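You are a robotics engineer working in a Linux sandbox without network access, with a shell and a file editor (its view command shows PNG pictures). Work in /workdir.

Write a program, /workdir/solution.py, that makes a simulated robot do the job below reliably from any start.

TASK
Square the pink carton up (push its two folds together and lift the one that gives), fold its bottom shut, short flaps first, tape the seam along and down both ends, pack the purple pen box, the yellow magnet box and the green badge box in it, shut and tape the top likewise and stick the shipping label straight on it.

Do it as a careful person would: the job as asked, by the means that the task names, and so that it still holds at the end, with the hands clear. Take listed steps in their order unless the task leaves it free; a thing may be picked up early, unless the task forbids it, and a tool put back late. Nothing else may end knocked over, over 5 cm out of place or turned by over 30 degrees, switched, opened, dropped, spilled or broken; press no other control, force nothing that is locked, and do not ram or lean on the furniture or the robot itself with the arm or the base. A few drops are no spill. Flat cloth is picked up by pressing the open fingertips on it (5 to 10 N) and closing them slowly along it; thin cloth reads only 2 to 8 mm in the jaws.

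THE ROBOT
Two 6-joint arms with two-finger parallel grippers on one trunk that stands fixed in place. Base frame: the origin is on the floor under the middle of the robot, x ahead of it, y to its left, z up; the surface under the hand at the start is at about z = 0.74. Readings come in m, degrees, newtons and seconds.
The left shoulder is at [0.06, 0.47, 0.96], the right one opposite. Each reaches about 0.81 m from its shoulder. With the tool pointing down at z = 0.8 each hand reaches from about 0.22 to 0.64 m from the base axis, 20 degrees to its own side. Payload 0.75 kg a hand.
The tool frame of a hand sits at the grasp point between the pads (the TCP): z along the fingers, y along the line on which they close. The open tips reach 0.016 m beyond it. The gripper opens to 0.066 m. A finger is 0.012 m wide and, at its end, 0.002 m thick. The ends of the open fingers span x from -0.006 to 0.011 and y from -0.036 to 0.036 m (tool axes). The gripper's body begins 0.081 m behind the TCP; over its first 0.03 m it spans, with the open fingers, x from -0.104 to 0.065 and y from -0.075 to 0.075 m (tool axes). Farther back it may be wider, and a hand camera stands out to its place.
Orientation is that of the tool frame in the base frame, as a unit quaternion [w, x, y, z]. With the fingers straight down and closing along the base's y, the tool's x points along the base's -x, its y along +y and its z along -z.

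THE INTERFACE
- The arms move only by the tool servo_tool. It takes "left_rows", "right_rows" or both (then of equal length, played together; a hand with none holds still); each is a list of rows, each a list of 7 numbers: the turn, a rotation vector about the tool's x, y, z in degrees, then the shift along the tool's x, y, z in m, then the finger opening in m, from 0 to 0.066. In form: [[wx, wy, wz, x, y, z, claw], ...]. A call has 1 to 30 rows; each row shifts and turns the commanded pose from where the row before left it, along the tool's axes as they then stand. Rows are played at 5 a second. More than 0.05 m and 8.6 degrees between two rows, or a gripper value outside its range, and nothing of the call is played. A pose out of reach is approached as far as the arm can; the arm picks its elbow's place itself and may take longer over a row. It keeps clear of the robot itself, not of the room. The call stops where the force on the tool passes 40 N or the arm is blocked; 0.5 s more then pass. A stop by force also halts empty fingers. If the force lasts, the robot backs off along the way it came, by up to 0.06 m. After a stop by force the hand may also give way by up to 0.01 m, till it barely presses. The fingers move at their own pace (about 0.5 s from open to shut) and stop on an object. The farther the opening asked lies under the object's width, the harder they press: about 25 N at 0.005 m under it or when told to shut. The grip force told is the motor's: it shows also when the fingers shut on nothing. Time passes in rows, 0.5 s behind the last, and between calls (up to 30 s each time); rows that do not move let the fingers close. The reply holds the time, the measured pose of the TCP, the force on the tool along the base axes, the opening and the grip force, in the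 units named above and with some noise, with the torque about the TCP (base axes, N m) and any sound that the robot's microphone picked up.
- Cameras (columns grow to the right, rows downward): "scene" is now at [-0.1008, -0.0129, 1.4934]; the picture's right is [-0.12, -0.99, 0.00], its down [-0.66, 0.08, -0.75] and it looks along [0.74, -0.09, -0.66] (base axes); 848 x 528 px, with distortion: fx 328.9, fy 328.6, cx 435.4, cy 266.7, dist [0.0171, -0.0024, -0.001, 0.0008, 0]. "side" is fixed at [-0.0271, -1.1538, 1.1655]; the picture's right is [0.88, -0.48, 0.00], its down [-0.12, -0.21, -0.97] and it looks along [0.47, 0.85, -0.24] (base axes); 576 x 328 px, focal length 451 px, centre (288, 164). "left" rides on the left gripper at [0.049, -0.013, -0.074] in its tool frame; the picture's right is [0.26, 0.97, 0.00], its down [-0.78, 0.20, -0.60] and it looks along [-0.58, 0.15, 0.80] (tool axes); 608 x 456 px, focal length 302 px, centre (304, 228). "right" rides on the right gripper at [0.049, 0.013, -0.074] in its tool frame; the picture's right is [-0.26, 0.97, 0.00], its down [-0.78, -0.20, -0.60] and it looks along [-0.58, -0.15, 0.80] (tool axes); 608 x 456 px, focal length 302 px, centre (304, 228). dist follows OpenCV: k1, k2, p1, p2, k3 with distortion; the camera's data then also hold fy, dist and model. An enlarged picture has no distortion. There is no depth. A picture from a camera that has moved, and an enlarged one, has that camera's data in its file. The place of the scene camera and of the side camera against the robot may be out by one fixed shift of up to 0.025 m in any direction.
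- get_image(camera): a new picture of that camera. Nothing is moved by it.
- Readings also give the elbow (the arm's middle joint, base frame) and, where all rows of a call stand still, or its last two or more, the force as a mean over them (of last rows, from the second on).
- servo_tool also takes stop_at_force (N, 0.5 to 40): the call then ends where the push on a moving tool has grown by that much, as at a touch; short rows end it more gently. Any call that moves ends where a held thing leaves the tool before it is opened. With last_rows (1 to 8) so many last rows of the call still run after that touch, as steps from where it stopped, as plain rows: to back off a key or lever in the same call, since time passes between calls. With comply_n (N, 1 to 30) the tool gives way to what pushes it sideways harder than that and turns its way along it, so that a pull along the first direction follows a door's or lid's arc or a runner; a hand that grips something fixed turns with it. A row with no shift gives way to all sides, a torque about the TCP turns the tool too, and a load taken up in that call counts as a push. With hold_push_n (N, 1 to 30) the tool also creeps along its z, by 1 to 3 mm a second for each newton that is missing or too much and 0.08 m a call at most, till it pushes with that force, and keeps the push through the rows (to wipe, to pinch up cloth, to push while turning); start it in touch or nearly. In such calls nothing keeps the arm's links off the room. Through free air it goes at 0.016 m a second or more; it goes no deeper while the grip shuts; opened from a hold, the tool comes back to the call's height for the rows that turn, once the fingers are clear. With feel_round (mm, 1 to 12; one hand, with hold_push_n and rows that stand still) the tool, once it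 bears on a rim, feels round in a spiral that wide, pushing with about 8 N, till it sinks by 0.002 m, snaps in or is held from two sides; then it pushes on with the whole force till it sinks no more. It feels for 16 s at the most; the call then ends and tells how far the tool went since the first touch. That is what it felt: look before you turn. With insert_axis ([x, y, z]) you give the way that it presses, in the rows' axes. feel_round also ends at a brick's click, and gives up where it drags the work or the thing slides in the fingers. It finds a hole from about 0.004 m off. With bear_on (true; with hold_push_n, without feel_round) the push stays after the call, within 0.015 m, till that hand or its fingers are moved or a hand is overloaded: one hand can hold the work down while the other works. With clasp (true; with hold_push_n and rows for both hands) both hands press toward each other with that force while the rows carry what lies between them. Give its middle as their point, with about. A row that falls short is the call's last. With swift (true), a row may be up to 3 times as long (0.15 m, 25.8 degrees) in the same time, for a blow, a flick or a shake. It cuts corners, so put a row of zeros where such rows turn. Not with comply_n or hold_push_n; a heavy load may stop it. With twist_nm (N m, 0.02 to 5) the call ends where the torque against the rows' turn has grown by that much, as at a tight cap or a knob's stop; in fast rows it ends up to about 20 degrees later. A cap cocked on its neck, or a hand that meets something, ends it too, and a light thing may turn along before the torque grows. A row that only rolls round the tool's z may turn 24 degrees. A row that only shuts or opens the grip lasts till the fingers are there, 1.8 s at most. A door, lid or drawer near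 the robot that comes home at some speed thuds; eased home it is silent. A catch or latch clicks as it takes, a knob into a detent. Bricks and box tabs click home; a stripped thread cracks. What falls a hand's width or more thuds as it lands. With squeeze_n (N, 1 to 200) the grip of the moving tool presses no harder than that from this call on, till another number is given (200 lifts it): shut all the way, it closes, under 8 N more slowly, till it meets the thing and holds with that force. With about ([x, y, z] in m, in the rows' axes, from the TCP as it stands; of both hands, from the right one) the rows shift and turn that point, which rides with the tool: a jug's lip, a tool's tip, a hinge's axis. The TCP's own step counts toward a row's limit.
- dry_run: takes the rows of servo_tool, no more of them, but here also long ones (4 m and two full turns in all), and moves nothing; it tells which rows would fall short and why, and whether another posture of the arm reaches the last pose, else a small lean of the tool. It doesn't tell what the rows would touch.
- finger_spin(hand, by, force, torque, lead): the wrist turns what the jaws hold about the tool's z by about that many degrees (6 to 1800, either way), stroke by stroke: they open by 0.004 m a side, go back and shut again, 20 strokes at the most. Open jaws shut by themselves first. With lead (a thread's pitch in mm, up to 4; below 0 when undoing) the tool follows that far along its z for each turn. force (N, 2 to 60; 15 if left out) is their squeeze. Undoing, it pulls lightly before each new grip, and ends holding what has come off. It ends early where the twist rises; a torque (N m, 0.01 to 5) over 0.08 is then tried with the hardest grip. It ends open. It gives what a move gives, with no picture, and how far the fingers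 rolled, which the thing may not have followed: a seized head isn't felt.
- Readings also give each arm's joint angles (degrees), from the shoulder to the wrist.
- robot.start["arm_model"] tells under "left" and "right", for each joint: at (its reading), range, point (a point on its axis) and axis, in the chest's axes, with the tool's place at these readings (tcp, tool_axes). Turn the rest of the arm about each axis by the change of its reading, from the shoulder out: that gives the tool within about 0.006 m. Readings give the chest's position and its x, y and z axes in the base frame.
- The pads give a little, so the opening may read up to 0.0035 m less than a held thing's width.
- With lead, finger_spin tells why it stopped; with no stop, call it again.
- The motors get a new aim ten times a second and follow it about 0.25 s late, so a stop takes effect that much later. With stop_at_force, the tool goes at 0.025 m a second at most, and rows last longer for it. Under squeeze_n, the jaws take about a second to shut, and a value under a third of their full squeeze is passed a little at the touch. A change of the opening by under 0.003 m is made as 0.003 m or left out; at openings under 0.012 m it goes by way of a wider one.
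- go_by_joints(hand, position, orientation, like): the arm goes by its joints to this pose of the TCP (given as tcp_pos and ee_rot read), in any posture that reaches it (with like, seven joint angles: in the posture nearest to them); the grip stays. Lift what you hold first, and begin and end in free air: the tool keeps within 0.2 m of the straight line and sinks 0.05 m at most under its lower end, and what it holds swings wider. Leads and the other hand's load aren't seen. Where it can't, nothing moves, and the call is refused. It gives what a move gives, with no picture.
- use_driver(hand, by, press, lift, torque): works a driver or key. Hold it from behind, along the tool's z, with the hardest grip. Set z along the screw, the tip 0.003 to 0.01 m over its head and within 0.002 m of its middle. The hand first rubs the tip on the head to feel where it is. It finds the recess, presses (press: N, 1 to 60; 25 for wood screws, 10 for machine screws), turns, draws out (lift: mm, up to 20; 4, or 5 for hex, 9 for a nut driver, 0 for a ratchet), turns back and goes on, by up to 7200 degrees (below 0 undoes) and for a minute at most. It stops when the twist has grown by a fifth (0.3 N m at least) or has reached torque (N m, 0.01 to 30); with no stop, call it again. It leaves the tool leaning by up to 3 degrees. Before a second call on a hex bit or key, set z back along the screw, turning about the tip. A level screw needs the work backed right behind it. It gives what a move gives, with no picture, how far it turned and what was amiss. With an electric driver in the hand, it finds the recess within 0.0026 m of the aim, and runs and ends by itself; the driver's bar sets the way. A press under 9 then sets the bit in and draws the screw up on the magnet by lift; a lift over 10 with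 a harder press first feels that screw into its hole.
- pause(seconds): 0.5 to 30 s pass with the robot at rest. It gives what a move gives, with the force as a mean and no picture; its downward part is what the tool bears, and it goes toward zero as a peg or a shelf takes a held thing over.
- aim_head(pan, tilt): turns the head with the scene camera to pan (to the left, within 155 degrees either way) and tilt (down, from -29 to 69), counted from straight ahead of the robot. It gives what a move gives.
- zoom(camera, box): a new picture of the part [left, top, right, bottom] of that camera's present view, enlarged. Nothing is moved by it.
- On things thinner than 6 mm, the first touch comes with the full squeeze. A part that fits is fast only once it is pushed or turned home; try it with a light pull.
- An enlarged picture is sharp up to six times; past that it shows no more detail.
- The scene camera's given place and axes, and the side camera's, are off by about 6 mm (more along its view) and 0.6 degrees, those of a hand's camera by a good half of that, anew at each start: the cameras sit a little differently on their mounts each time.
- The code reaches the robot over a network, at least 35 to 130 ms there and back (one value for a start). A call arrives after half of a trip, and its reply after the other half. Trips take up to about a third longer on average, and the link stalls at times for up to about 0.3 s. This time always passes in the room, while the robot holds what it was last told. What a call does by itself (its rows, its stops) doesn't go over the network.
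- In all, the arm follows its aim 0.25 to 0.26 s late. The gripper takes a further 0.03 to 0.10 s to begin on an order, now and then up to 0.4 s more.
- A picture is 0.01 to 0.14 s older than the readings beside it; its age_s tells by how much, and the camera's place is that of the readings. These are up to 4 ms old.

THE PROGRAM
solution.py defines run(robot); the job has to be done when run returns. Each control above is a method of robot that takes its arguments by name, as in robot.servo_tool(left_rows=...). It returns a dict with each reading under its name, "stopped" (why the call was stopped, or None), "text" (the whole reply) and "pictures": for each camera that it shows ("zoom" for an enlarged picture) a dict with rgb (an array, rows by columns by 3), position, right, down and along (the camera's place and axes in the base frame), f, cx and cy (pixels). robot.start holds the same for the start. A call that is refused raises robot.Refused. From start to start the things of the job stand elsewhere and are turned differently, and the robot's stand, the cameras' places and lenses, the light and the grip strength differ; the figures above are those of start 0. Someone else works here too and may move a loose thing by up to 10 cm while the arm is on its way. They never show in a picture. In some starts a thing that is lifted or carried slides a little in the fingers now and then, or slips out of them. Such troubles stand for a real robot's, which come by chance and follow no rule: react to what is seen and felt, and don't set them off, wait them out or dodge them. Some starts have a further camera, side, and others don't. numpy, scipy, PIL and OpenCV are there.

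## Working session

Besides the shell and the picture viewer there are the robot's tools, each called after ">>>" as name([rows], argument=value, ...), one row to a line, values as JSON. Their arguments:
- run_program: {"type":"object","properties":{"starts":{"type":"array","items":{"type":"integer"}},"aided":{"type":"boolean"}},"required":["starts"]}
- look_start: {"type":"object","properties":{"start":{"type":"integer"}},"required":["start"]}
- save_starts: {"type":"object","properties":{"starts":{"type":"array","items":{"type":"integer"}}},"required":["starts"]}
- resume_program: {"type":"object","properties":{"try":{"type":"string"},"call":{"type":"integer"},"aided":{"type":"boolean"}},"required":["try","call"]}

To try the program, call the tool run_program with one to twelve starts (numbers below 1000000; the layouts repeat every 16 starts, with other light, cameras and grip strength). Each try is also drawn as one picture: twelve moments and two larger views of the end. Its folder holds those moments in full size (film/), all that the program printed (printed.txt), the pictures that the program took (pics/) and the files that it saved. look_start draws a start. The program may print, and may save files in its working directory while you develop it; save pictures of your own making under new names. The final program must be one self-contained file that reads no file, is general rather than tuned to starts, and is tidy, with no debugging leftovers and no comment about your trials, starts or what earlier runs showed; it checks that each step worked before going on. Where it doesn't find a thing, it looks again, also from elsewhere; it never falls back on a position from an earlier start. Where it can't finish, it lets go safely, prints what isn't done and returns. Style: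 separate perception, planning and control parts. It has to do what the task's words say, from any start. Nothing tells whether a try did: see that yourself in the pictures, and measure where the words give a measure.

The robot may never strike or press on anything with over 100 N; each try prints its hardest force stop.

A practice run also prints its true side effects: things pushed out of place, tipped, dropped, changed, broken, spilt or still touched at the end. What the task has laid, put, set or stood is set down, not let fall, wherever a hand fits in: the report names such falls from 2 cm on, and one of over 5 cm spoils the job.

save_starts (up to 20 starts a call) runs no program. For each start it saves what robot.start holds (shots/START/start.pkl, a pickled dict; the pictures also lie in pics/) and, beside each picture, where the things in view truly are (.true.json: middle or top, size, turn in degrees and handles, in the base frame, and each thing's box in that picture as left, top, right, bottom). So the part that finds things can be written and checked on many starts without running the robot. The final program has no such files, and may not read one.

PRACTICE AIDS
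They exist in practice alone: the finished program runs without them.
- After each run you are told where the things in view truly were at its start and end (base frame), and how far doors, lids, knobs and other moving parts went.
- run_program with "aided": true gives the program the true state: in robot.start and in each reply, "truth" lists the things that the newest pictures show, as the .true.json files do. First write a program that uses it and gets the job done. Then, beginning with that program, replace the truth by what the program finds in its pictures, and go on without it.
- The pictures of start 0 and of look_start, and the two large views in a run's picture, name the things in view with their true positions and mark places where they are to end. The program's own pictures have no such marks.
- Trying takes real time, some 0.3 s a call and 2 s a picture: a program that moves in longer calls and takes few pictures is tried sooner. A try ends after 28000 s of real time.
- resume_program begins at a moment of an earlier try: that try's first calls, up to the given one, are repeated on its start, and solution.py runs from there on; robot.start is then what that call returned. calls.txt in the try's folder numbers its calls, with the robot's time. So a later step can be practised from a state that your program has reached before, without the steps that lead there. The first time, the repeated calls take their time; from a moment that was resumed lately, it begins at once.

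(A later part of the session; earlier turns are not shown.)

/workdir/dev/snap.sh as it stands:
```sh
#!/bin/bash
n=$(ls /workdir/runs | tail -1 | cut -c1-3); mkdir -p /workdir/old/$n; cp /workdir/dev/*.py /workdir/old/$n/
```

```bash
cd /workdir; sed -n 300,590p dev/plan.py
```

```text
def plan_short_flap(carton, hand, last):
    """From outside the short flap at the hand's end to well past shut, with the fingers' ends square to it at first."""
    inward, ways = HANDS[hand] * carton.u, []
    for angle, radius, lean, swing, off, force in (
            (0, 0.066, 74, 0, 0.035, 0), (3, 0.066, 74, 0, 0.004, 1), (30, 0.064, 62, 0, 0.004, 3), (55, 0.058, 46, 0, 0.004, 4),
            (90, 0.05, 28, -10, 0.005, 4), (120, 0.047, 14, -20, 0.008, 4), (last, 0.047, 5, -20, 0.011, 4)):
        point, normal = flap_point(carton, inward, angle, radius, off)
        ways.append(tips(point, leaning(rot(Z, swing) @ inward, lean), 0.025, normal * force))
    return ways


def plan_long_flap(carton, hand, stances):
    inward, ways = -HANDS[hand] * carton.a, []
    for angle, radius, lean, off, force in stances:
        point, normal = flap_point(carton, inward, angle, radius, off)
        swing = np.interp(angle, (30, 90), (4, 14)) if hand == 'left' else max(0, -22 - carton.yaw) + np.interp(angle, (0, 30, 55), (0, 4, 0))
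        ways.append(tips(point - carton.u * (0.005 if hand == 'left' else 0.02), leaning(rot(Z, swing) @ inward, lean), 0.04, normal * force))
    return ways


def plan_hold(carton, stances):
    """The left hand's fingertips over the carton's top, leaning in from its near end or, swung round, from its side."""
    return [tips(carton.at(u, a, LID + z), leaning(along(carton.yaw - swing), lean), grip, -Z * force)
            for u, a, z, swing, lean, grip, force in stances]


def plan_wedge(carton):
    """The fingers' flanks lie over the near short flap's hinge, which keeps that flap down and the carton in place."""
    above, near, down = plan_hold(carton, [(-0.1, 0.028, z, 8, 58, 0.014, 0) for z in (0.1, 0.03)] + [(-0.093, 0.028, -0.002, 8, 58, 0.014, 0)])
    return [above, near] + [down._replace(push=-Z * 9 - carton.u * 1.5 - carton.a * brace) for brace in (0, 1, 1.5, 1, 0)]


def plan_back_stop(carton):
    """Close to the left long flap's hinge the left hand takes up the push on the right one."""
    return plan_long_flap(carton, 'left', [(0, 0.1, 80, 0.075, 0), (0, 0.034, 86, 0.04, 0), (0, 0.034, 86, 0.012, 0.3)] + [
        (0, radius, 86, 0.006, force) for radius, force in ((0.031, 2.5), (0.03, 3.9), (0.03, 2.6), (0.03, 0.5))])


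def plan_first_flap(carton):
    return plan_long_flap(carton, 'right', [(0, 0.1, 80, 0.075, 0), (0, 0.068, 88, 0.06, 0), (0, 0.068, 88, 0.04, 0), (0, 0.065, 84, 0.005, 2.5),
                                            (30, 0.062, 62, 0.005, 4.5), (55, 0.06, 45, 0.004, 4.5), (90, 0.058, 29, 0.003, 13)])


def plan_climb(carton):
    """From the wedge over the left long flap."""
    return plan_hold(carton, [(-0.105, 0.03, 0.04, 8, 52, 0.014, 0), (-0.11, 0.06, 0.115, 35, 34, 0.04, 0), (-0.03, 0.15, 0.115, 75, 55, 0.04, 0)])


def plan_second_flap(carton):
    return plan_long_flap(carton, 'left', [(0, 0.069, 86, 0.055, 0), (0, 0.069, 82, 0.006, 1.5), (30, 0.067, 65, 0.005, 4),
                                           (55, 0.063, 57, 0.005, 4.5), (90, 0.058, 52, 0.004, 7)])


def plan_straddle(carton):
    """The left hand presses both long flaps down, a finger on each side of the seam."""
    return plan_long_flap(carton, 'left', [(60, 0.06, 55, 0.012, 0)]) + plan_hold(carton, [
        (-0.04, 0.06, 0.075, 60, 46, OPEN, 0), (-0.06, 0.035, 0.08, 35, 34, OPEN, 0), (-0.075, 0.01, 0.075, 10, 46, OPEN, 0),
        (-0.075, 0.006, 0.035, 10, 48, OPEN, 1), (-0.075, 0, 0.004, 10, 48, OPEN, 11)])


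def plan_side_hold(carton):
    """The left hand keeps the carton in place, beside the tape's track."""
    return plan_hold(carton, [(-0.075, 0, 0.025, 10, 48, 0.02, 0), (-0.06, 0.066, 0.03, 35, 36, 0.012, 0),
                              (-0.01, 0.066, 0.025, 62, 48, 0.012, 0), (-0.01, 0.066, 0.003, 62, 48, 0.012, 13)])


def plan_clasp(middle, axis, half, turn, hand, tilt, force=0.0):
    """A hand on the wall that lies half from the middle along axis, rolled about the axis by turn."""
    inward = HANDS[hand] * axis
    R = rot(np.cross(Z, inward), tilt) @ rot(axis, turn) @ leaning(inward, 90)
    return tips(middle - inward * half, R, 0.05, inward * force)


def plan_slide(carton, goal):
    """Both hands clasp the carton by its long walls, as near to their middle as the left one reaches, and slide it to goal."""
    def ways(hand, u):
        def on(share, off, above, force=0.0):
            place = carton.toward(goal, share)
            return plan_clasp(place.at(u, 0, 0.025 + above), -place.a, WIDTH / 2 + CARD + off, 0, hand, 16, force)
        return [on(0, 0.035, 0.13), on(0, 0.025, 0), *(on(share, 0, 0, 6.5) for share in (0, 0.5, 1)), on(1, 0.025, 0), on(1, 0.035, 0.13)]
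    u = next((u for u in (-0.01, -0.035, -0.06) if best_posture('left', ways('left', u))[1] > 5), -0.085)
    return {hand: ways(hand, u) for hand in HANDS}


def plan_stand_up(tube, goal):
    """The left hand pinches the lying tube's upper long flap, and swings the tube onto its top flaps."""
    def ways(swing, side):
        def on(share, turn, bend, above=0.0, back=0.0, grip=None):
            place = tube.toward(goal, share)
            body, flap = rot(place.u, -turn), rot(place.u, bend - turn)
            height = TABLE + (LONG_HINGE + FLAP) * sind(turn) + (WIDTH / 2 + CARD) * cosd(turn)
            hinge = np.r_[place.middle[:2], height + above] + body @ (Z * (WIDTH + CARD) / 2 - place.a * LONG_HINGE)
            R = flap @ frame(along(place.yaw + 90 - swing), y=side * Z)
            return tips(hinge - place.u * 0.045 - flap @ place.a * (FLAP - 0.024) - R @ Z * back, R, grip)
        return [on(0, 0, -8, 0.06, 0.06, OPEN), on(0, 0, -5, 0, 0.05), on(0, 0, -4),
                on(0, 8, 0, 0.012), on(0.1, 28, 2, 0.02), on(0.3, 50, 2, 0.02), on(0.65, 70, 2, 0.02), on(1, 90, 2, 0.018),
                on(1, 90, 0, -0.002), on(1, 90, 0, grip=0.04), on(1, 90, 0, 0, 0.06)]
    return roomiest('left', (ways(swing, side) for swing in (15, 24, 32) for side in (1, -1)))


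def plan_turn_over(carton, goal, hand):
    """Clasp the carton by its long walls, and turn it onto its bottom."""
    half, first, last = WIDTH / 2 + CARD, carton.at(z=-0.012), goal.at(z=0.012)
    high, turn = carton.toward(goal, 0.5), 180 if hand == 'left' else 155
    high = Place(np.r_[high.middle[:2], 0.96], high.yaw)
    return [plan_clasp(*step[:4], hand, *step[4:]) for step in (
        (first + Z * 0.12, -carton.a, half + 0.06, turn, 15), (first, -carton.a, half + 0.025, turn, 10),
        (first, -carton.a, half, turn, 10, 6), (first + Z * 0.04, -carton.a, half, turn, 5, 6),
        *((high.middle, -high.a, half, turn - done, 0, 6) for done in (0, 60, 120, 180)),
        (last + Z * 0.025, -goal.a, half, turn - 180, 17, 6), (last, -goal.a, half, turn - 180, 20, 6),
        (last, -goal.a, half + 0.03, turn - 180, 20), (last + Z * 0.15, -goal.a, half + 0.07, turn - 180, 25))]


PACKING = {'purple': (-0.033, -0.04, 5, -22), 'yellow': (-0.056, 0.032, -7, 17), 'green': (0.024, 0.032, 12, 17)}


def plan_packing(carton, name, size, above, force=0.0):
    """The left hand with a box over its place in the carton, leaning so as to clear the flaps."""
    u, a, pitch, roll = PACKING[name]
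    _, width, height = size
    rest = 2 * CARD - LID + (height * cosd(roll) + width * abs(sind(roll))) / 2
    u, pitch = np.interp(above, (0.02, 0.07), (u, u / 3)), np.interp(above, (0.02, 0.11), (pitch, max(pitch, 3)))
    roll = np.interp(above, (0.11, 0.21), (roll, min(roll, -8)))
    return plan_box_grip(Place(carton.at(u, a, rest), carton.yaw), pitch, roll, above)._replace(push=-Z * force)


def plan_gun_lift(gun, slid=(0, 0, 0)):
    """From above the lying gun to its handle, and on till it stands upright on its roller."""
    lying, held_at = rot(Z, gun.yaw), GUN_GRIP - slid
    grip = Way(gun.middle + lying @ held_at, lying @ rot(X, 8) @ GRIP_AXES, 0.05, np.zeros(3))
    end, raised = -Z * 0.026, []
    for roll, pitch, yaw, up in ((18, 10, -10, 0), (40, 16, -25, 0), (70, 24, -40, 0.001), (88, 30, -48, 0.003), (90, 35, -52, 0.07)):
        R = rot(Z, yaw) @ lying @ rot(Y, pitch) @ rot(X, roll)
        raised.append(Way(gun.middle + end + Z * (up + ROLLER * sind(roll)) + R @ (held_at - end), R @ GRIP_AXES, SHUT, np.zeros(3)))
    return [lifted(grip, Z * 0.12), lifted(grip, Z * 0.035), grip], raised


def plan_gun_look(point):
    """From high up, past the carton, the right hand's camera sees a point above its fingers."""
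    toward = unit((point - shoulder('right')) * [1, 1, 0])
    return roomiest('right', ([Way(point + Z * 0.41 - toward * short, leaning(toward, heading([0.46, short + 0.06]) - 12), OPEN)]
                              for short in (0.2, 0.27, 0.34, 0.42)))


def plan_gun_pinch(point, across, pitch, roll, side):
    """The fingers close along the heading across, pitched toward where a gun that lies on its plate has its roller."""
    ahead = along(across - 90)
    return Way(point, rot(ahead, roll) @ frame(ahead * sind(pitch) - Z * cosd(pitch), y=side * along(across)), None, np.zeros(3))


def plan_gun_fetches(roller, axes, place):
    """Plans for a gun that is out of its place, the best first: each has the ways down to it, those to carry it and those to lay it down."""
    on_edge = abs(axes[2, 1]) > abs(axes[2, 2])
    across, ahead = heading(axes[:, 2 if on_edge else 1]), along(heading(axes[:, 0]))
    handle, clearing = roller + axes @ GUN_TAIL, place.at(*GUN_GRIP[:2])

    def hang_and_lay(grip, side, turn):
        hanging = clearing + Z * 0.285
        return ([grip._replace(p=np.r_[(0.8 * handle + 0.2 * hanging)[:2], hanging[2]])]
                + [plan_gun_pinch(hanging, across + turn * t, 0, 0, side) for t in np.linspace(0, 1, 4)],
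                [plan_gun_pinch(place.at(-0.25 * cosd(slope), 0.033, 0.25 * sind(slope) + above), across + turn, lean, 0, side)
                 for slope, above, lean in ((58, 0.04, 50), (52, 0, 45), (25, 0, 25), (0, 0, 8))])

    def tip_over(grip, side, turn):
        there = clearing - rot(Z, turn) @ ahead * 0.1 + Z * 0.015
        return ([lifted(grip, Z * 0.01), plan_gun_pinch(there + along(across + turn) * 0.03, across + turn, 0, 0, side)],
                [plan_gun_pinch(there, across + turn, 0, 48, side)])

    def drag(grip, _, turn):
        ends = (Place(roller, across - 90), Place(place.middle, across - 90 + turn))
        stations = [ends[0].toward(ends[1], t) for t in np.linspace(0, 1, 4)]
        ways = [Way(there.at(*GUN_GRIP + Z * 0.003), rot(Z, there.yaw - ends[0].yaw) @ grip.R, None, np.zeros(3)) for there in stations]
        return [grip], ways + [lifted(ways[-1], -Z * 0.004)]

    home = wrap(place.yaw + 90 - across)
    methods = [(handle, tip_over, (0, 50, -50)) if on_edge else (handle, hang_and_lay, (home, home - 360 * np.sign(home)))]
    if axes[2, 2] > 0.9:
        methods.insert(0, (roller + axes @ GUN_GRIP, drag, (home,)))
    for point, move, turns in methods:
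        for roll, pitch, side, turn in product((0, 12, -12, 22, -22), (0, 20, -20, 35, -35), (1, -1), turns):
            grip = plan_gun_pinch(point, across, pitch, roll, side)
            yield [lifted(grip, Z * above) for above in (0.11, 0.04, 0)], *move(grip, side, turn)


def plan_gun_hauls(roller, axes, place):
    """Plans that only draw the gun nearer: pressed on its flat side, or pinched by a part that the leaning hand reaches."""
    def outward(point, lean):
        return leaning(unit((point - shoulder('right')) * [1, 1, 0]), lean)

    pull = unit((place.at(*GUN_GRIP) - roller - axes @ GUN_MASS) * [1, 1, 0])
    if abs(axes[2, 2]) > 0.9:
        for lean, x in product((0, 12, 22), (-0.1, -0.07)):
            point = roller + axes @ [x, 0.045, 0] + Z * 0.024
            press = tips(point, outward(point, lean), 0.015, -Z * 10)
            yield ([lifted(press, Z * 0.09), lifted(press, Z * 0.025), press],
                   [press._replace(p=press.p + pull * far, push=press.push + pull * 5) for far in (0.02, 0.14)], [])
    spots = (GUN_TAIL, GUN_GRIP) + (GUN_HEAD,) * int(axes[2, 2] > -0.9)
    for far, lean, spot, side in product((0.18, 0.1, 0.05), (0, 20, 35, 45, 55, 65), spots, (1, -1)):
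        point = roller + axes @ spot
        fingers = outward(point, lean) @ Z
        R = frame(fingers, y=side * np.cross(fingers, axes[:, 0]))
        grip = Way(point + Z * max(0, TABLE + 0.004 - (point + HAND_SHAPE @ R.T)[:, 2].min()), R, None, np.zeros(3))
        yield [lifted(grip, Z * above - fingers * back) for above, back in ((0.06, 0.05), (0, 0.045), (0, 0))], [lifted(grip, pull * far)], []


def choose_gun_fetch(roller, axes, place, carton):
    """The first plan that the right arm reaches with the hand clear of the carton."""
    for room, plan in product((6, 1), (*plan_gun_fetches(roller, axes, place), *plan_gun_hauls(roller, axes, place))):
        grip = plan[0][-1]
        low = [point for point in grip.p + HAND_SHAPE @ grip.R.T if point[2] < carton.middle[2] + LID + FLAP / 2]
        if distance_to(np.array(low), [carton]) > 0.005 and best_posture('right', in_a_row(plan))[1] > room:
            return plan
    raise Trouble('the tape gun lies out of reach')


def gun_axes(travel, tilt):
    """The gun upright, its handle leaning by tilt toward the way of travel."""
    return frame(np.cross(Z, travel), x=-Z * cosd(tilt) - travel * sind(tilt))


def gun_way(hold, roller, travel, tilt, push=(0, 0, 0)):
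    """The way that puts the gun's roller at a point."""
    axes = gun_axes(travel, tilt)
    R = axes @ gun_flex(axes, push).T @ hold.axes.T
    return Way(roller + axes @ GUN_GRIP - R @ hold.grip, R, SHUT, np.array(push, float))


def plan_tape(carton, hold, u, z, tilt, along_push=0.0, down=0.0, a=0.0):
    return gun_way(hold, carton.at(u, a, LID + z), -carton.u, tilt, carton.u * along_push - Z * down)


def top_tilt(u):
    return float(np.interp(u, (-0.09, -0.03, 0.04, 0.106), (43, 35, 25, 15)))


def plan_gun_approach(carton, hold):
    """Low over the table, round the carton's corner to its far end."""
    low = TABLE + 0.06 - carton.at(z=LID)[2]
    return [plan_tape(carton, hold, 0.19, low, tilt, a=a) for a, tilt in ((-0.2, 30), (-0.13, 0))] + [plan_tape(carton, hold, 0.19, -0.044, -15, a=-0.13)]


def plan_gun_return(carton, hold, roller):
    """The gun's ways to get clear of the carton, and those toward its place."""
    u, a, z = np.array([carton.u, carton.a, Z]) @ (roller - carton.at(z=LID))
    beside = plan_tape(carton, hold, 0.19, TABLE + 0.06 - carton.at(z=LID)[2], 30, a=-0.2)
    if u > LENGTH / 2 or a < -WIDTH / 2:
        return [plan_tape(carton, hold, 0.19, z, -5, a=min(a, side)) for side in (0, -0.13)], [beside]
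    past = [plan_tape(carton, hold, 0.14, 0.04, 30, a=-0.15), beside]
    if u > -0.1:
        return [plan_tape(carton, hold, u, 0.05, np.interp(u, (-0.09, 0.1), (45, 12)))], past
    over = plan_tape(carton, hold, -0.05, 0.06, 25)
    return ([plan_tape(carton, hold, *stance) for stance in ((-0.155, z, 42), (-0.18, max(z, -0.02), 42), (-0.18, 0.05, 35))],
            [over._replace(R=rot(carton.u, 16) @ over.R)] + past)


def plan_far_look(carton):
    """The right hand's camera looks at the carton's far end."""
    points = (carton.at(u, a, LID + 0.025) for u, a in ((0.225, -0.11), (0.205, -0.125), (0.19, -0.145)))
    return roomiest('right', ([Way(point, leaning(unit((carton.at(LENGTH / 2) - point) * [1, 1, 0]), 0), OPEN)] for point in points))


def label_spot(carton):
    return Place(carton.at(0, -0.039, LID), carton.yaw)


def plan_labelling(label, carton):
    """The left hand's ways to the end of the label that stands out from its feeder, to lift it off, and to lay it on.

    The drooping label's free end touches down first; then the hand sinks, lets go and draws back.
    """
    def stages(swing):
        def pinch(place, u, z, tilt=18, grip=None):
            R = frame(place.u * cosd(tilt) - Z * sind(tilt), x=-place.a) @ rot(Y, swing)
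            return tips(place.at(u - LABEL[0] / 2 - 0.005 * abs(sind(swing)), 0, z), R, grip)
        return ([pinch(label, u, z, grip=0.03) for u, z in ((-0.04, 0.08), (-0.03, 0), (0.012, 0))],
                [pinch(label, u, z) for u, z in ((0.012, 0.03), (0, 0.08), (-0.06, 0.14))],
                [pinch(label_spot(carton), *stance) for stance in (
                    (0.03, 0.15), (0.03, 0.08), (0.03, 0.056), (0.02, 0.035, 22), (0.015, 0.012, 28),
                    (0.015, 0.016, 28, 0.016), (-0.03, 0.025, 28), (-0.05, 0.12, 35))])
    return roomiest('left', map(stages, (0, 10, 20, 26, 32, 38, -10)))


def plan_smoothing(label, u, above, force=0.0):
    return tips(label.at(u, 0, above), leaning(label.u, -15), 0.045, -Z * force)
```

```bash
cd /workdir; sed -n 455,510p runs/148_start131/calls.txt | cut -c1-220; ls runs/148_start131 runs/148_start131/film; cat tmp/zs.py; cat dev/go.sh; cat dev/log.sh
```

```text
455 776.8 s go_by_joints
456 778.0 s servo_tool
457 779.3 s servo_tool
458 782.2 s servo_tool
459 783.2 s servo_tool
460 786.8 s servo_tool
461 786.8 s zoom
462 791.1 s servo_tool
463 796.5 s servo_tool
464 802.1 s pause
465 802.2 s zoom
466 806.4 s servo_tool
467 807.4 s servo_tool
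468 810.2 s servo_tool
469 813.1 s servo_tool
470 817.0 s go_by_joints
471 817.1 s zoom
472 817.5 s zoom
473 822.1 s go_by_joints
474 822.1 s zoom
475 824.2 s servo_tool
476 825.1 s servo_tool
477 826.7 s servo_tool
478 828.2 s servo_tool
479 833.4 s servo_tool
480 837.6 s servo_tool
481 840.0 s servo_tool
482 840.0 s zoom
483 842.6 s servo_tool
484 843.6 s servo_tool
485 844.8 s servo_tool
486 846.4 s servo_tool
487 850.0 s servo_tool
488 850.7 s servo_tool
489 854.3 s servo_tool
490 856.5 s go_by_joints
491 860.5 s servo_tool
492 862.9 s servo_tool
493 867.3 s servo_tool
494 868.9 s servo_tool
495 869.9 s servo_tool
496 872.1 s servo_tool
497 876.2 s go_by_joints
498 877.0 s go_by_joints
499 877.8 s go_by_joints
500 877.9 s zoom
501 878.4 s zoom
502 878.5 s zoom
503 878.9 s zoom
504 879.2 s zoom
505 883.2 s go_by_joints
506 885.5 s go_by_joints
507 886.9 s servo_tool
508 887.8 s servo_tool
509 890.8 s servo_tool
510 891.8 s servo_tool
runs/148_start131:
calls.txt
film
film.png
pics
printed.txt
solution.py

runs/148_start131/film:
00_0s.png
01_47s.png
02_93s.png
03_186s.png
04_309s.png
05_477s.png
06_655s.png
07_822s.png
08_1019s.png
09_1391s.png
10_1718s.png
11_2014s.png
"""zs.py RUN_startS from to [cols] [w] [minf]: sheet of a run's pictures between two picture numbers"""
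import sys,os,cv2,json,numpy as np
d=f'runs/{sys.argv[1]}/pics/'; a,b=int(sys.argv[2]),int(sys.argv[3]); C=int(sys.argv[4]) if len(sys.argv)>4 else 4; W=int(sys.argv[5]) if len(sys.argv)>5 else 440
f=[x for x in sorted((x for x in os.listdir(d) if x.endswith('.png')),key=lambda x:int(x.split('_')[0])) if a<=int(x.split('_')[0])<=b]
if len(sys.argv)>6: f=[x for x in f if eval(sys.argv[6],{'f':json.load(open(d+x[:-4]+'.json'))['f'],'n':int(x.split('_')[0])})]
ims=[]
for x in f:
    im=cv2.imread(d+x); im=np.clip(im*(200/np.percentile(im,90)),0,255).astype(np.uint8)
    im=cv2.resize(im,(W,int(W*.62)),interpolation=cv2.INTER_AREA); cv2.putText(im,x[:-4],(4,16),0,.55,(255,0,0),2); ims.append(im)
while len(ims)%C: ims.append(np.zeros_like(ims[0]))
cv2.imwrite('tmp/s.png',np.vstack([np.hstack(ims[i:i+C]) for i in range(0,len(ims),C)])); print(len(f))
#!/bin/bash
# usage: go.sh "stage stage from..to" [RUN_startS/mark] [gun|peek]   -> writes solution.py
cd /workdir; dev/snap.sh
S=None; [ -n "$2" ] && S="'/workdir/runs/$2.pkl'"
cat > solution.py <<F
import sys; sys.path.insert(0,'/workdir/dev')
from run import go
def run(robot): go(robot,'$1',$S,'$3')
F
#!/bin/bash
# usage: log.sh RUN_startS [from-regex] [to-regex] ; GV=exclude regex
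f=/workdir/runs/${1:-$(ls -t /workdir/runs | head -1)}/log.txt
if [ -n "$2" ]; then sed -n "/$2/,/${3:-zzzz}/p" $f; else cat $f; fi | grep -v "${GV:-room}" | sed "s/NOTE \['heard: //; s/'\]//" | cut -c1-${W:-140}
```

```bash
cd /workdir; ls runs/148_start131/pics | sed -n '1,2000p' | grep png | awk -F_ '$1>=505 && $1<=600' | tr '\n' ' '; python3 tmp/zs.py 148_start131 505 592 4 440
```

```text
513_zoom.png 517_zoom.png 523_zoom.png 524_zoom.png 527_zoom.png 535_zoom.png 554_zoom.png 555_zoom.png 556_zoom.png 557_zoom.png 558_zoom.png 566_zoom.png 570_zoom.png 577_zoom.png 578_zoom.png 580_zoom.png 588_zoom.png 17
```

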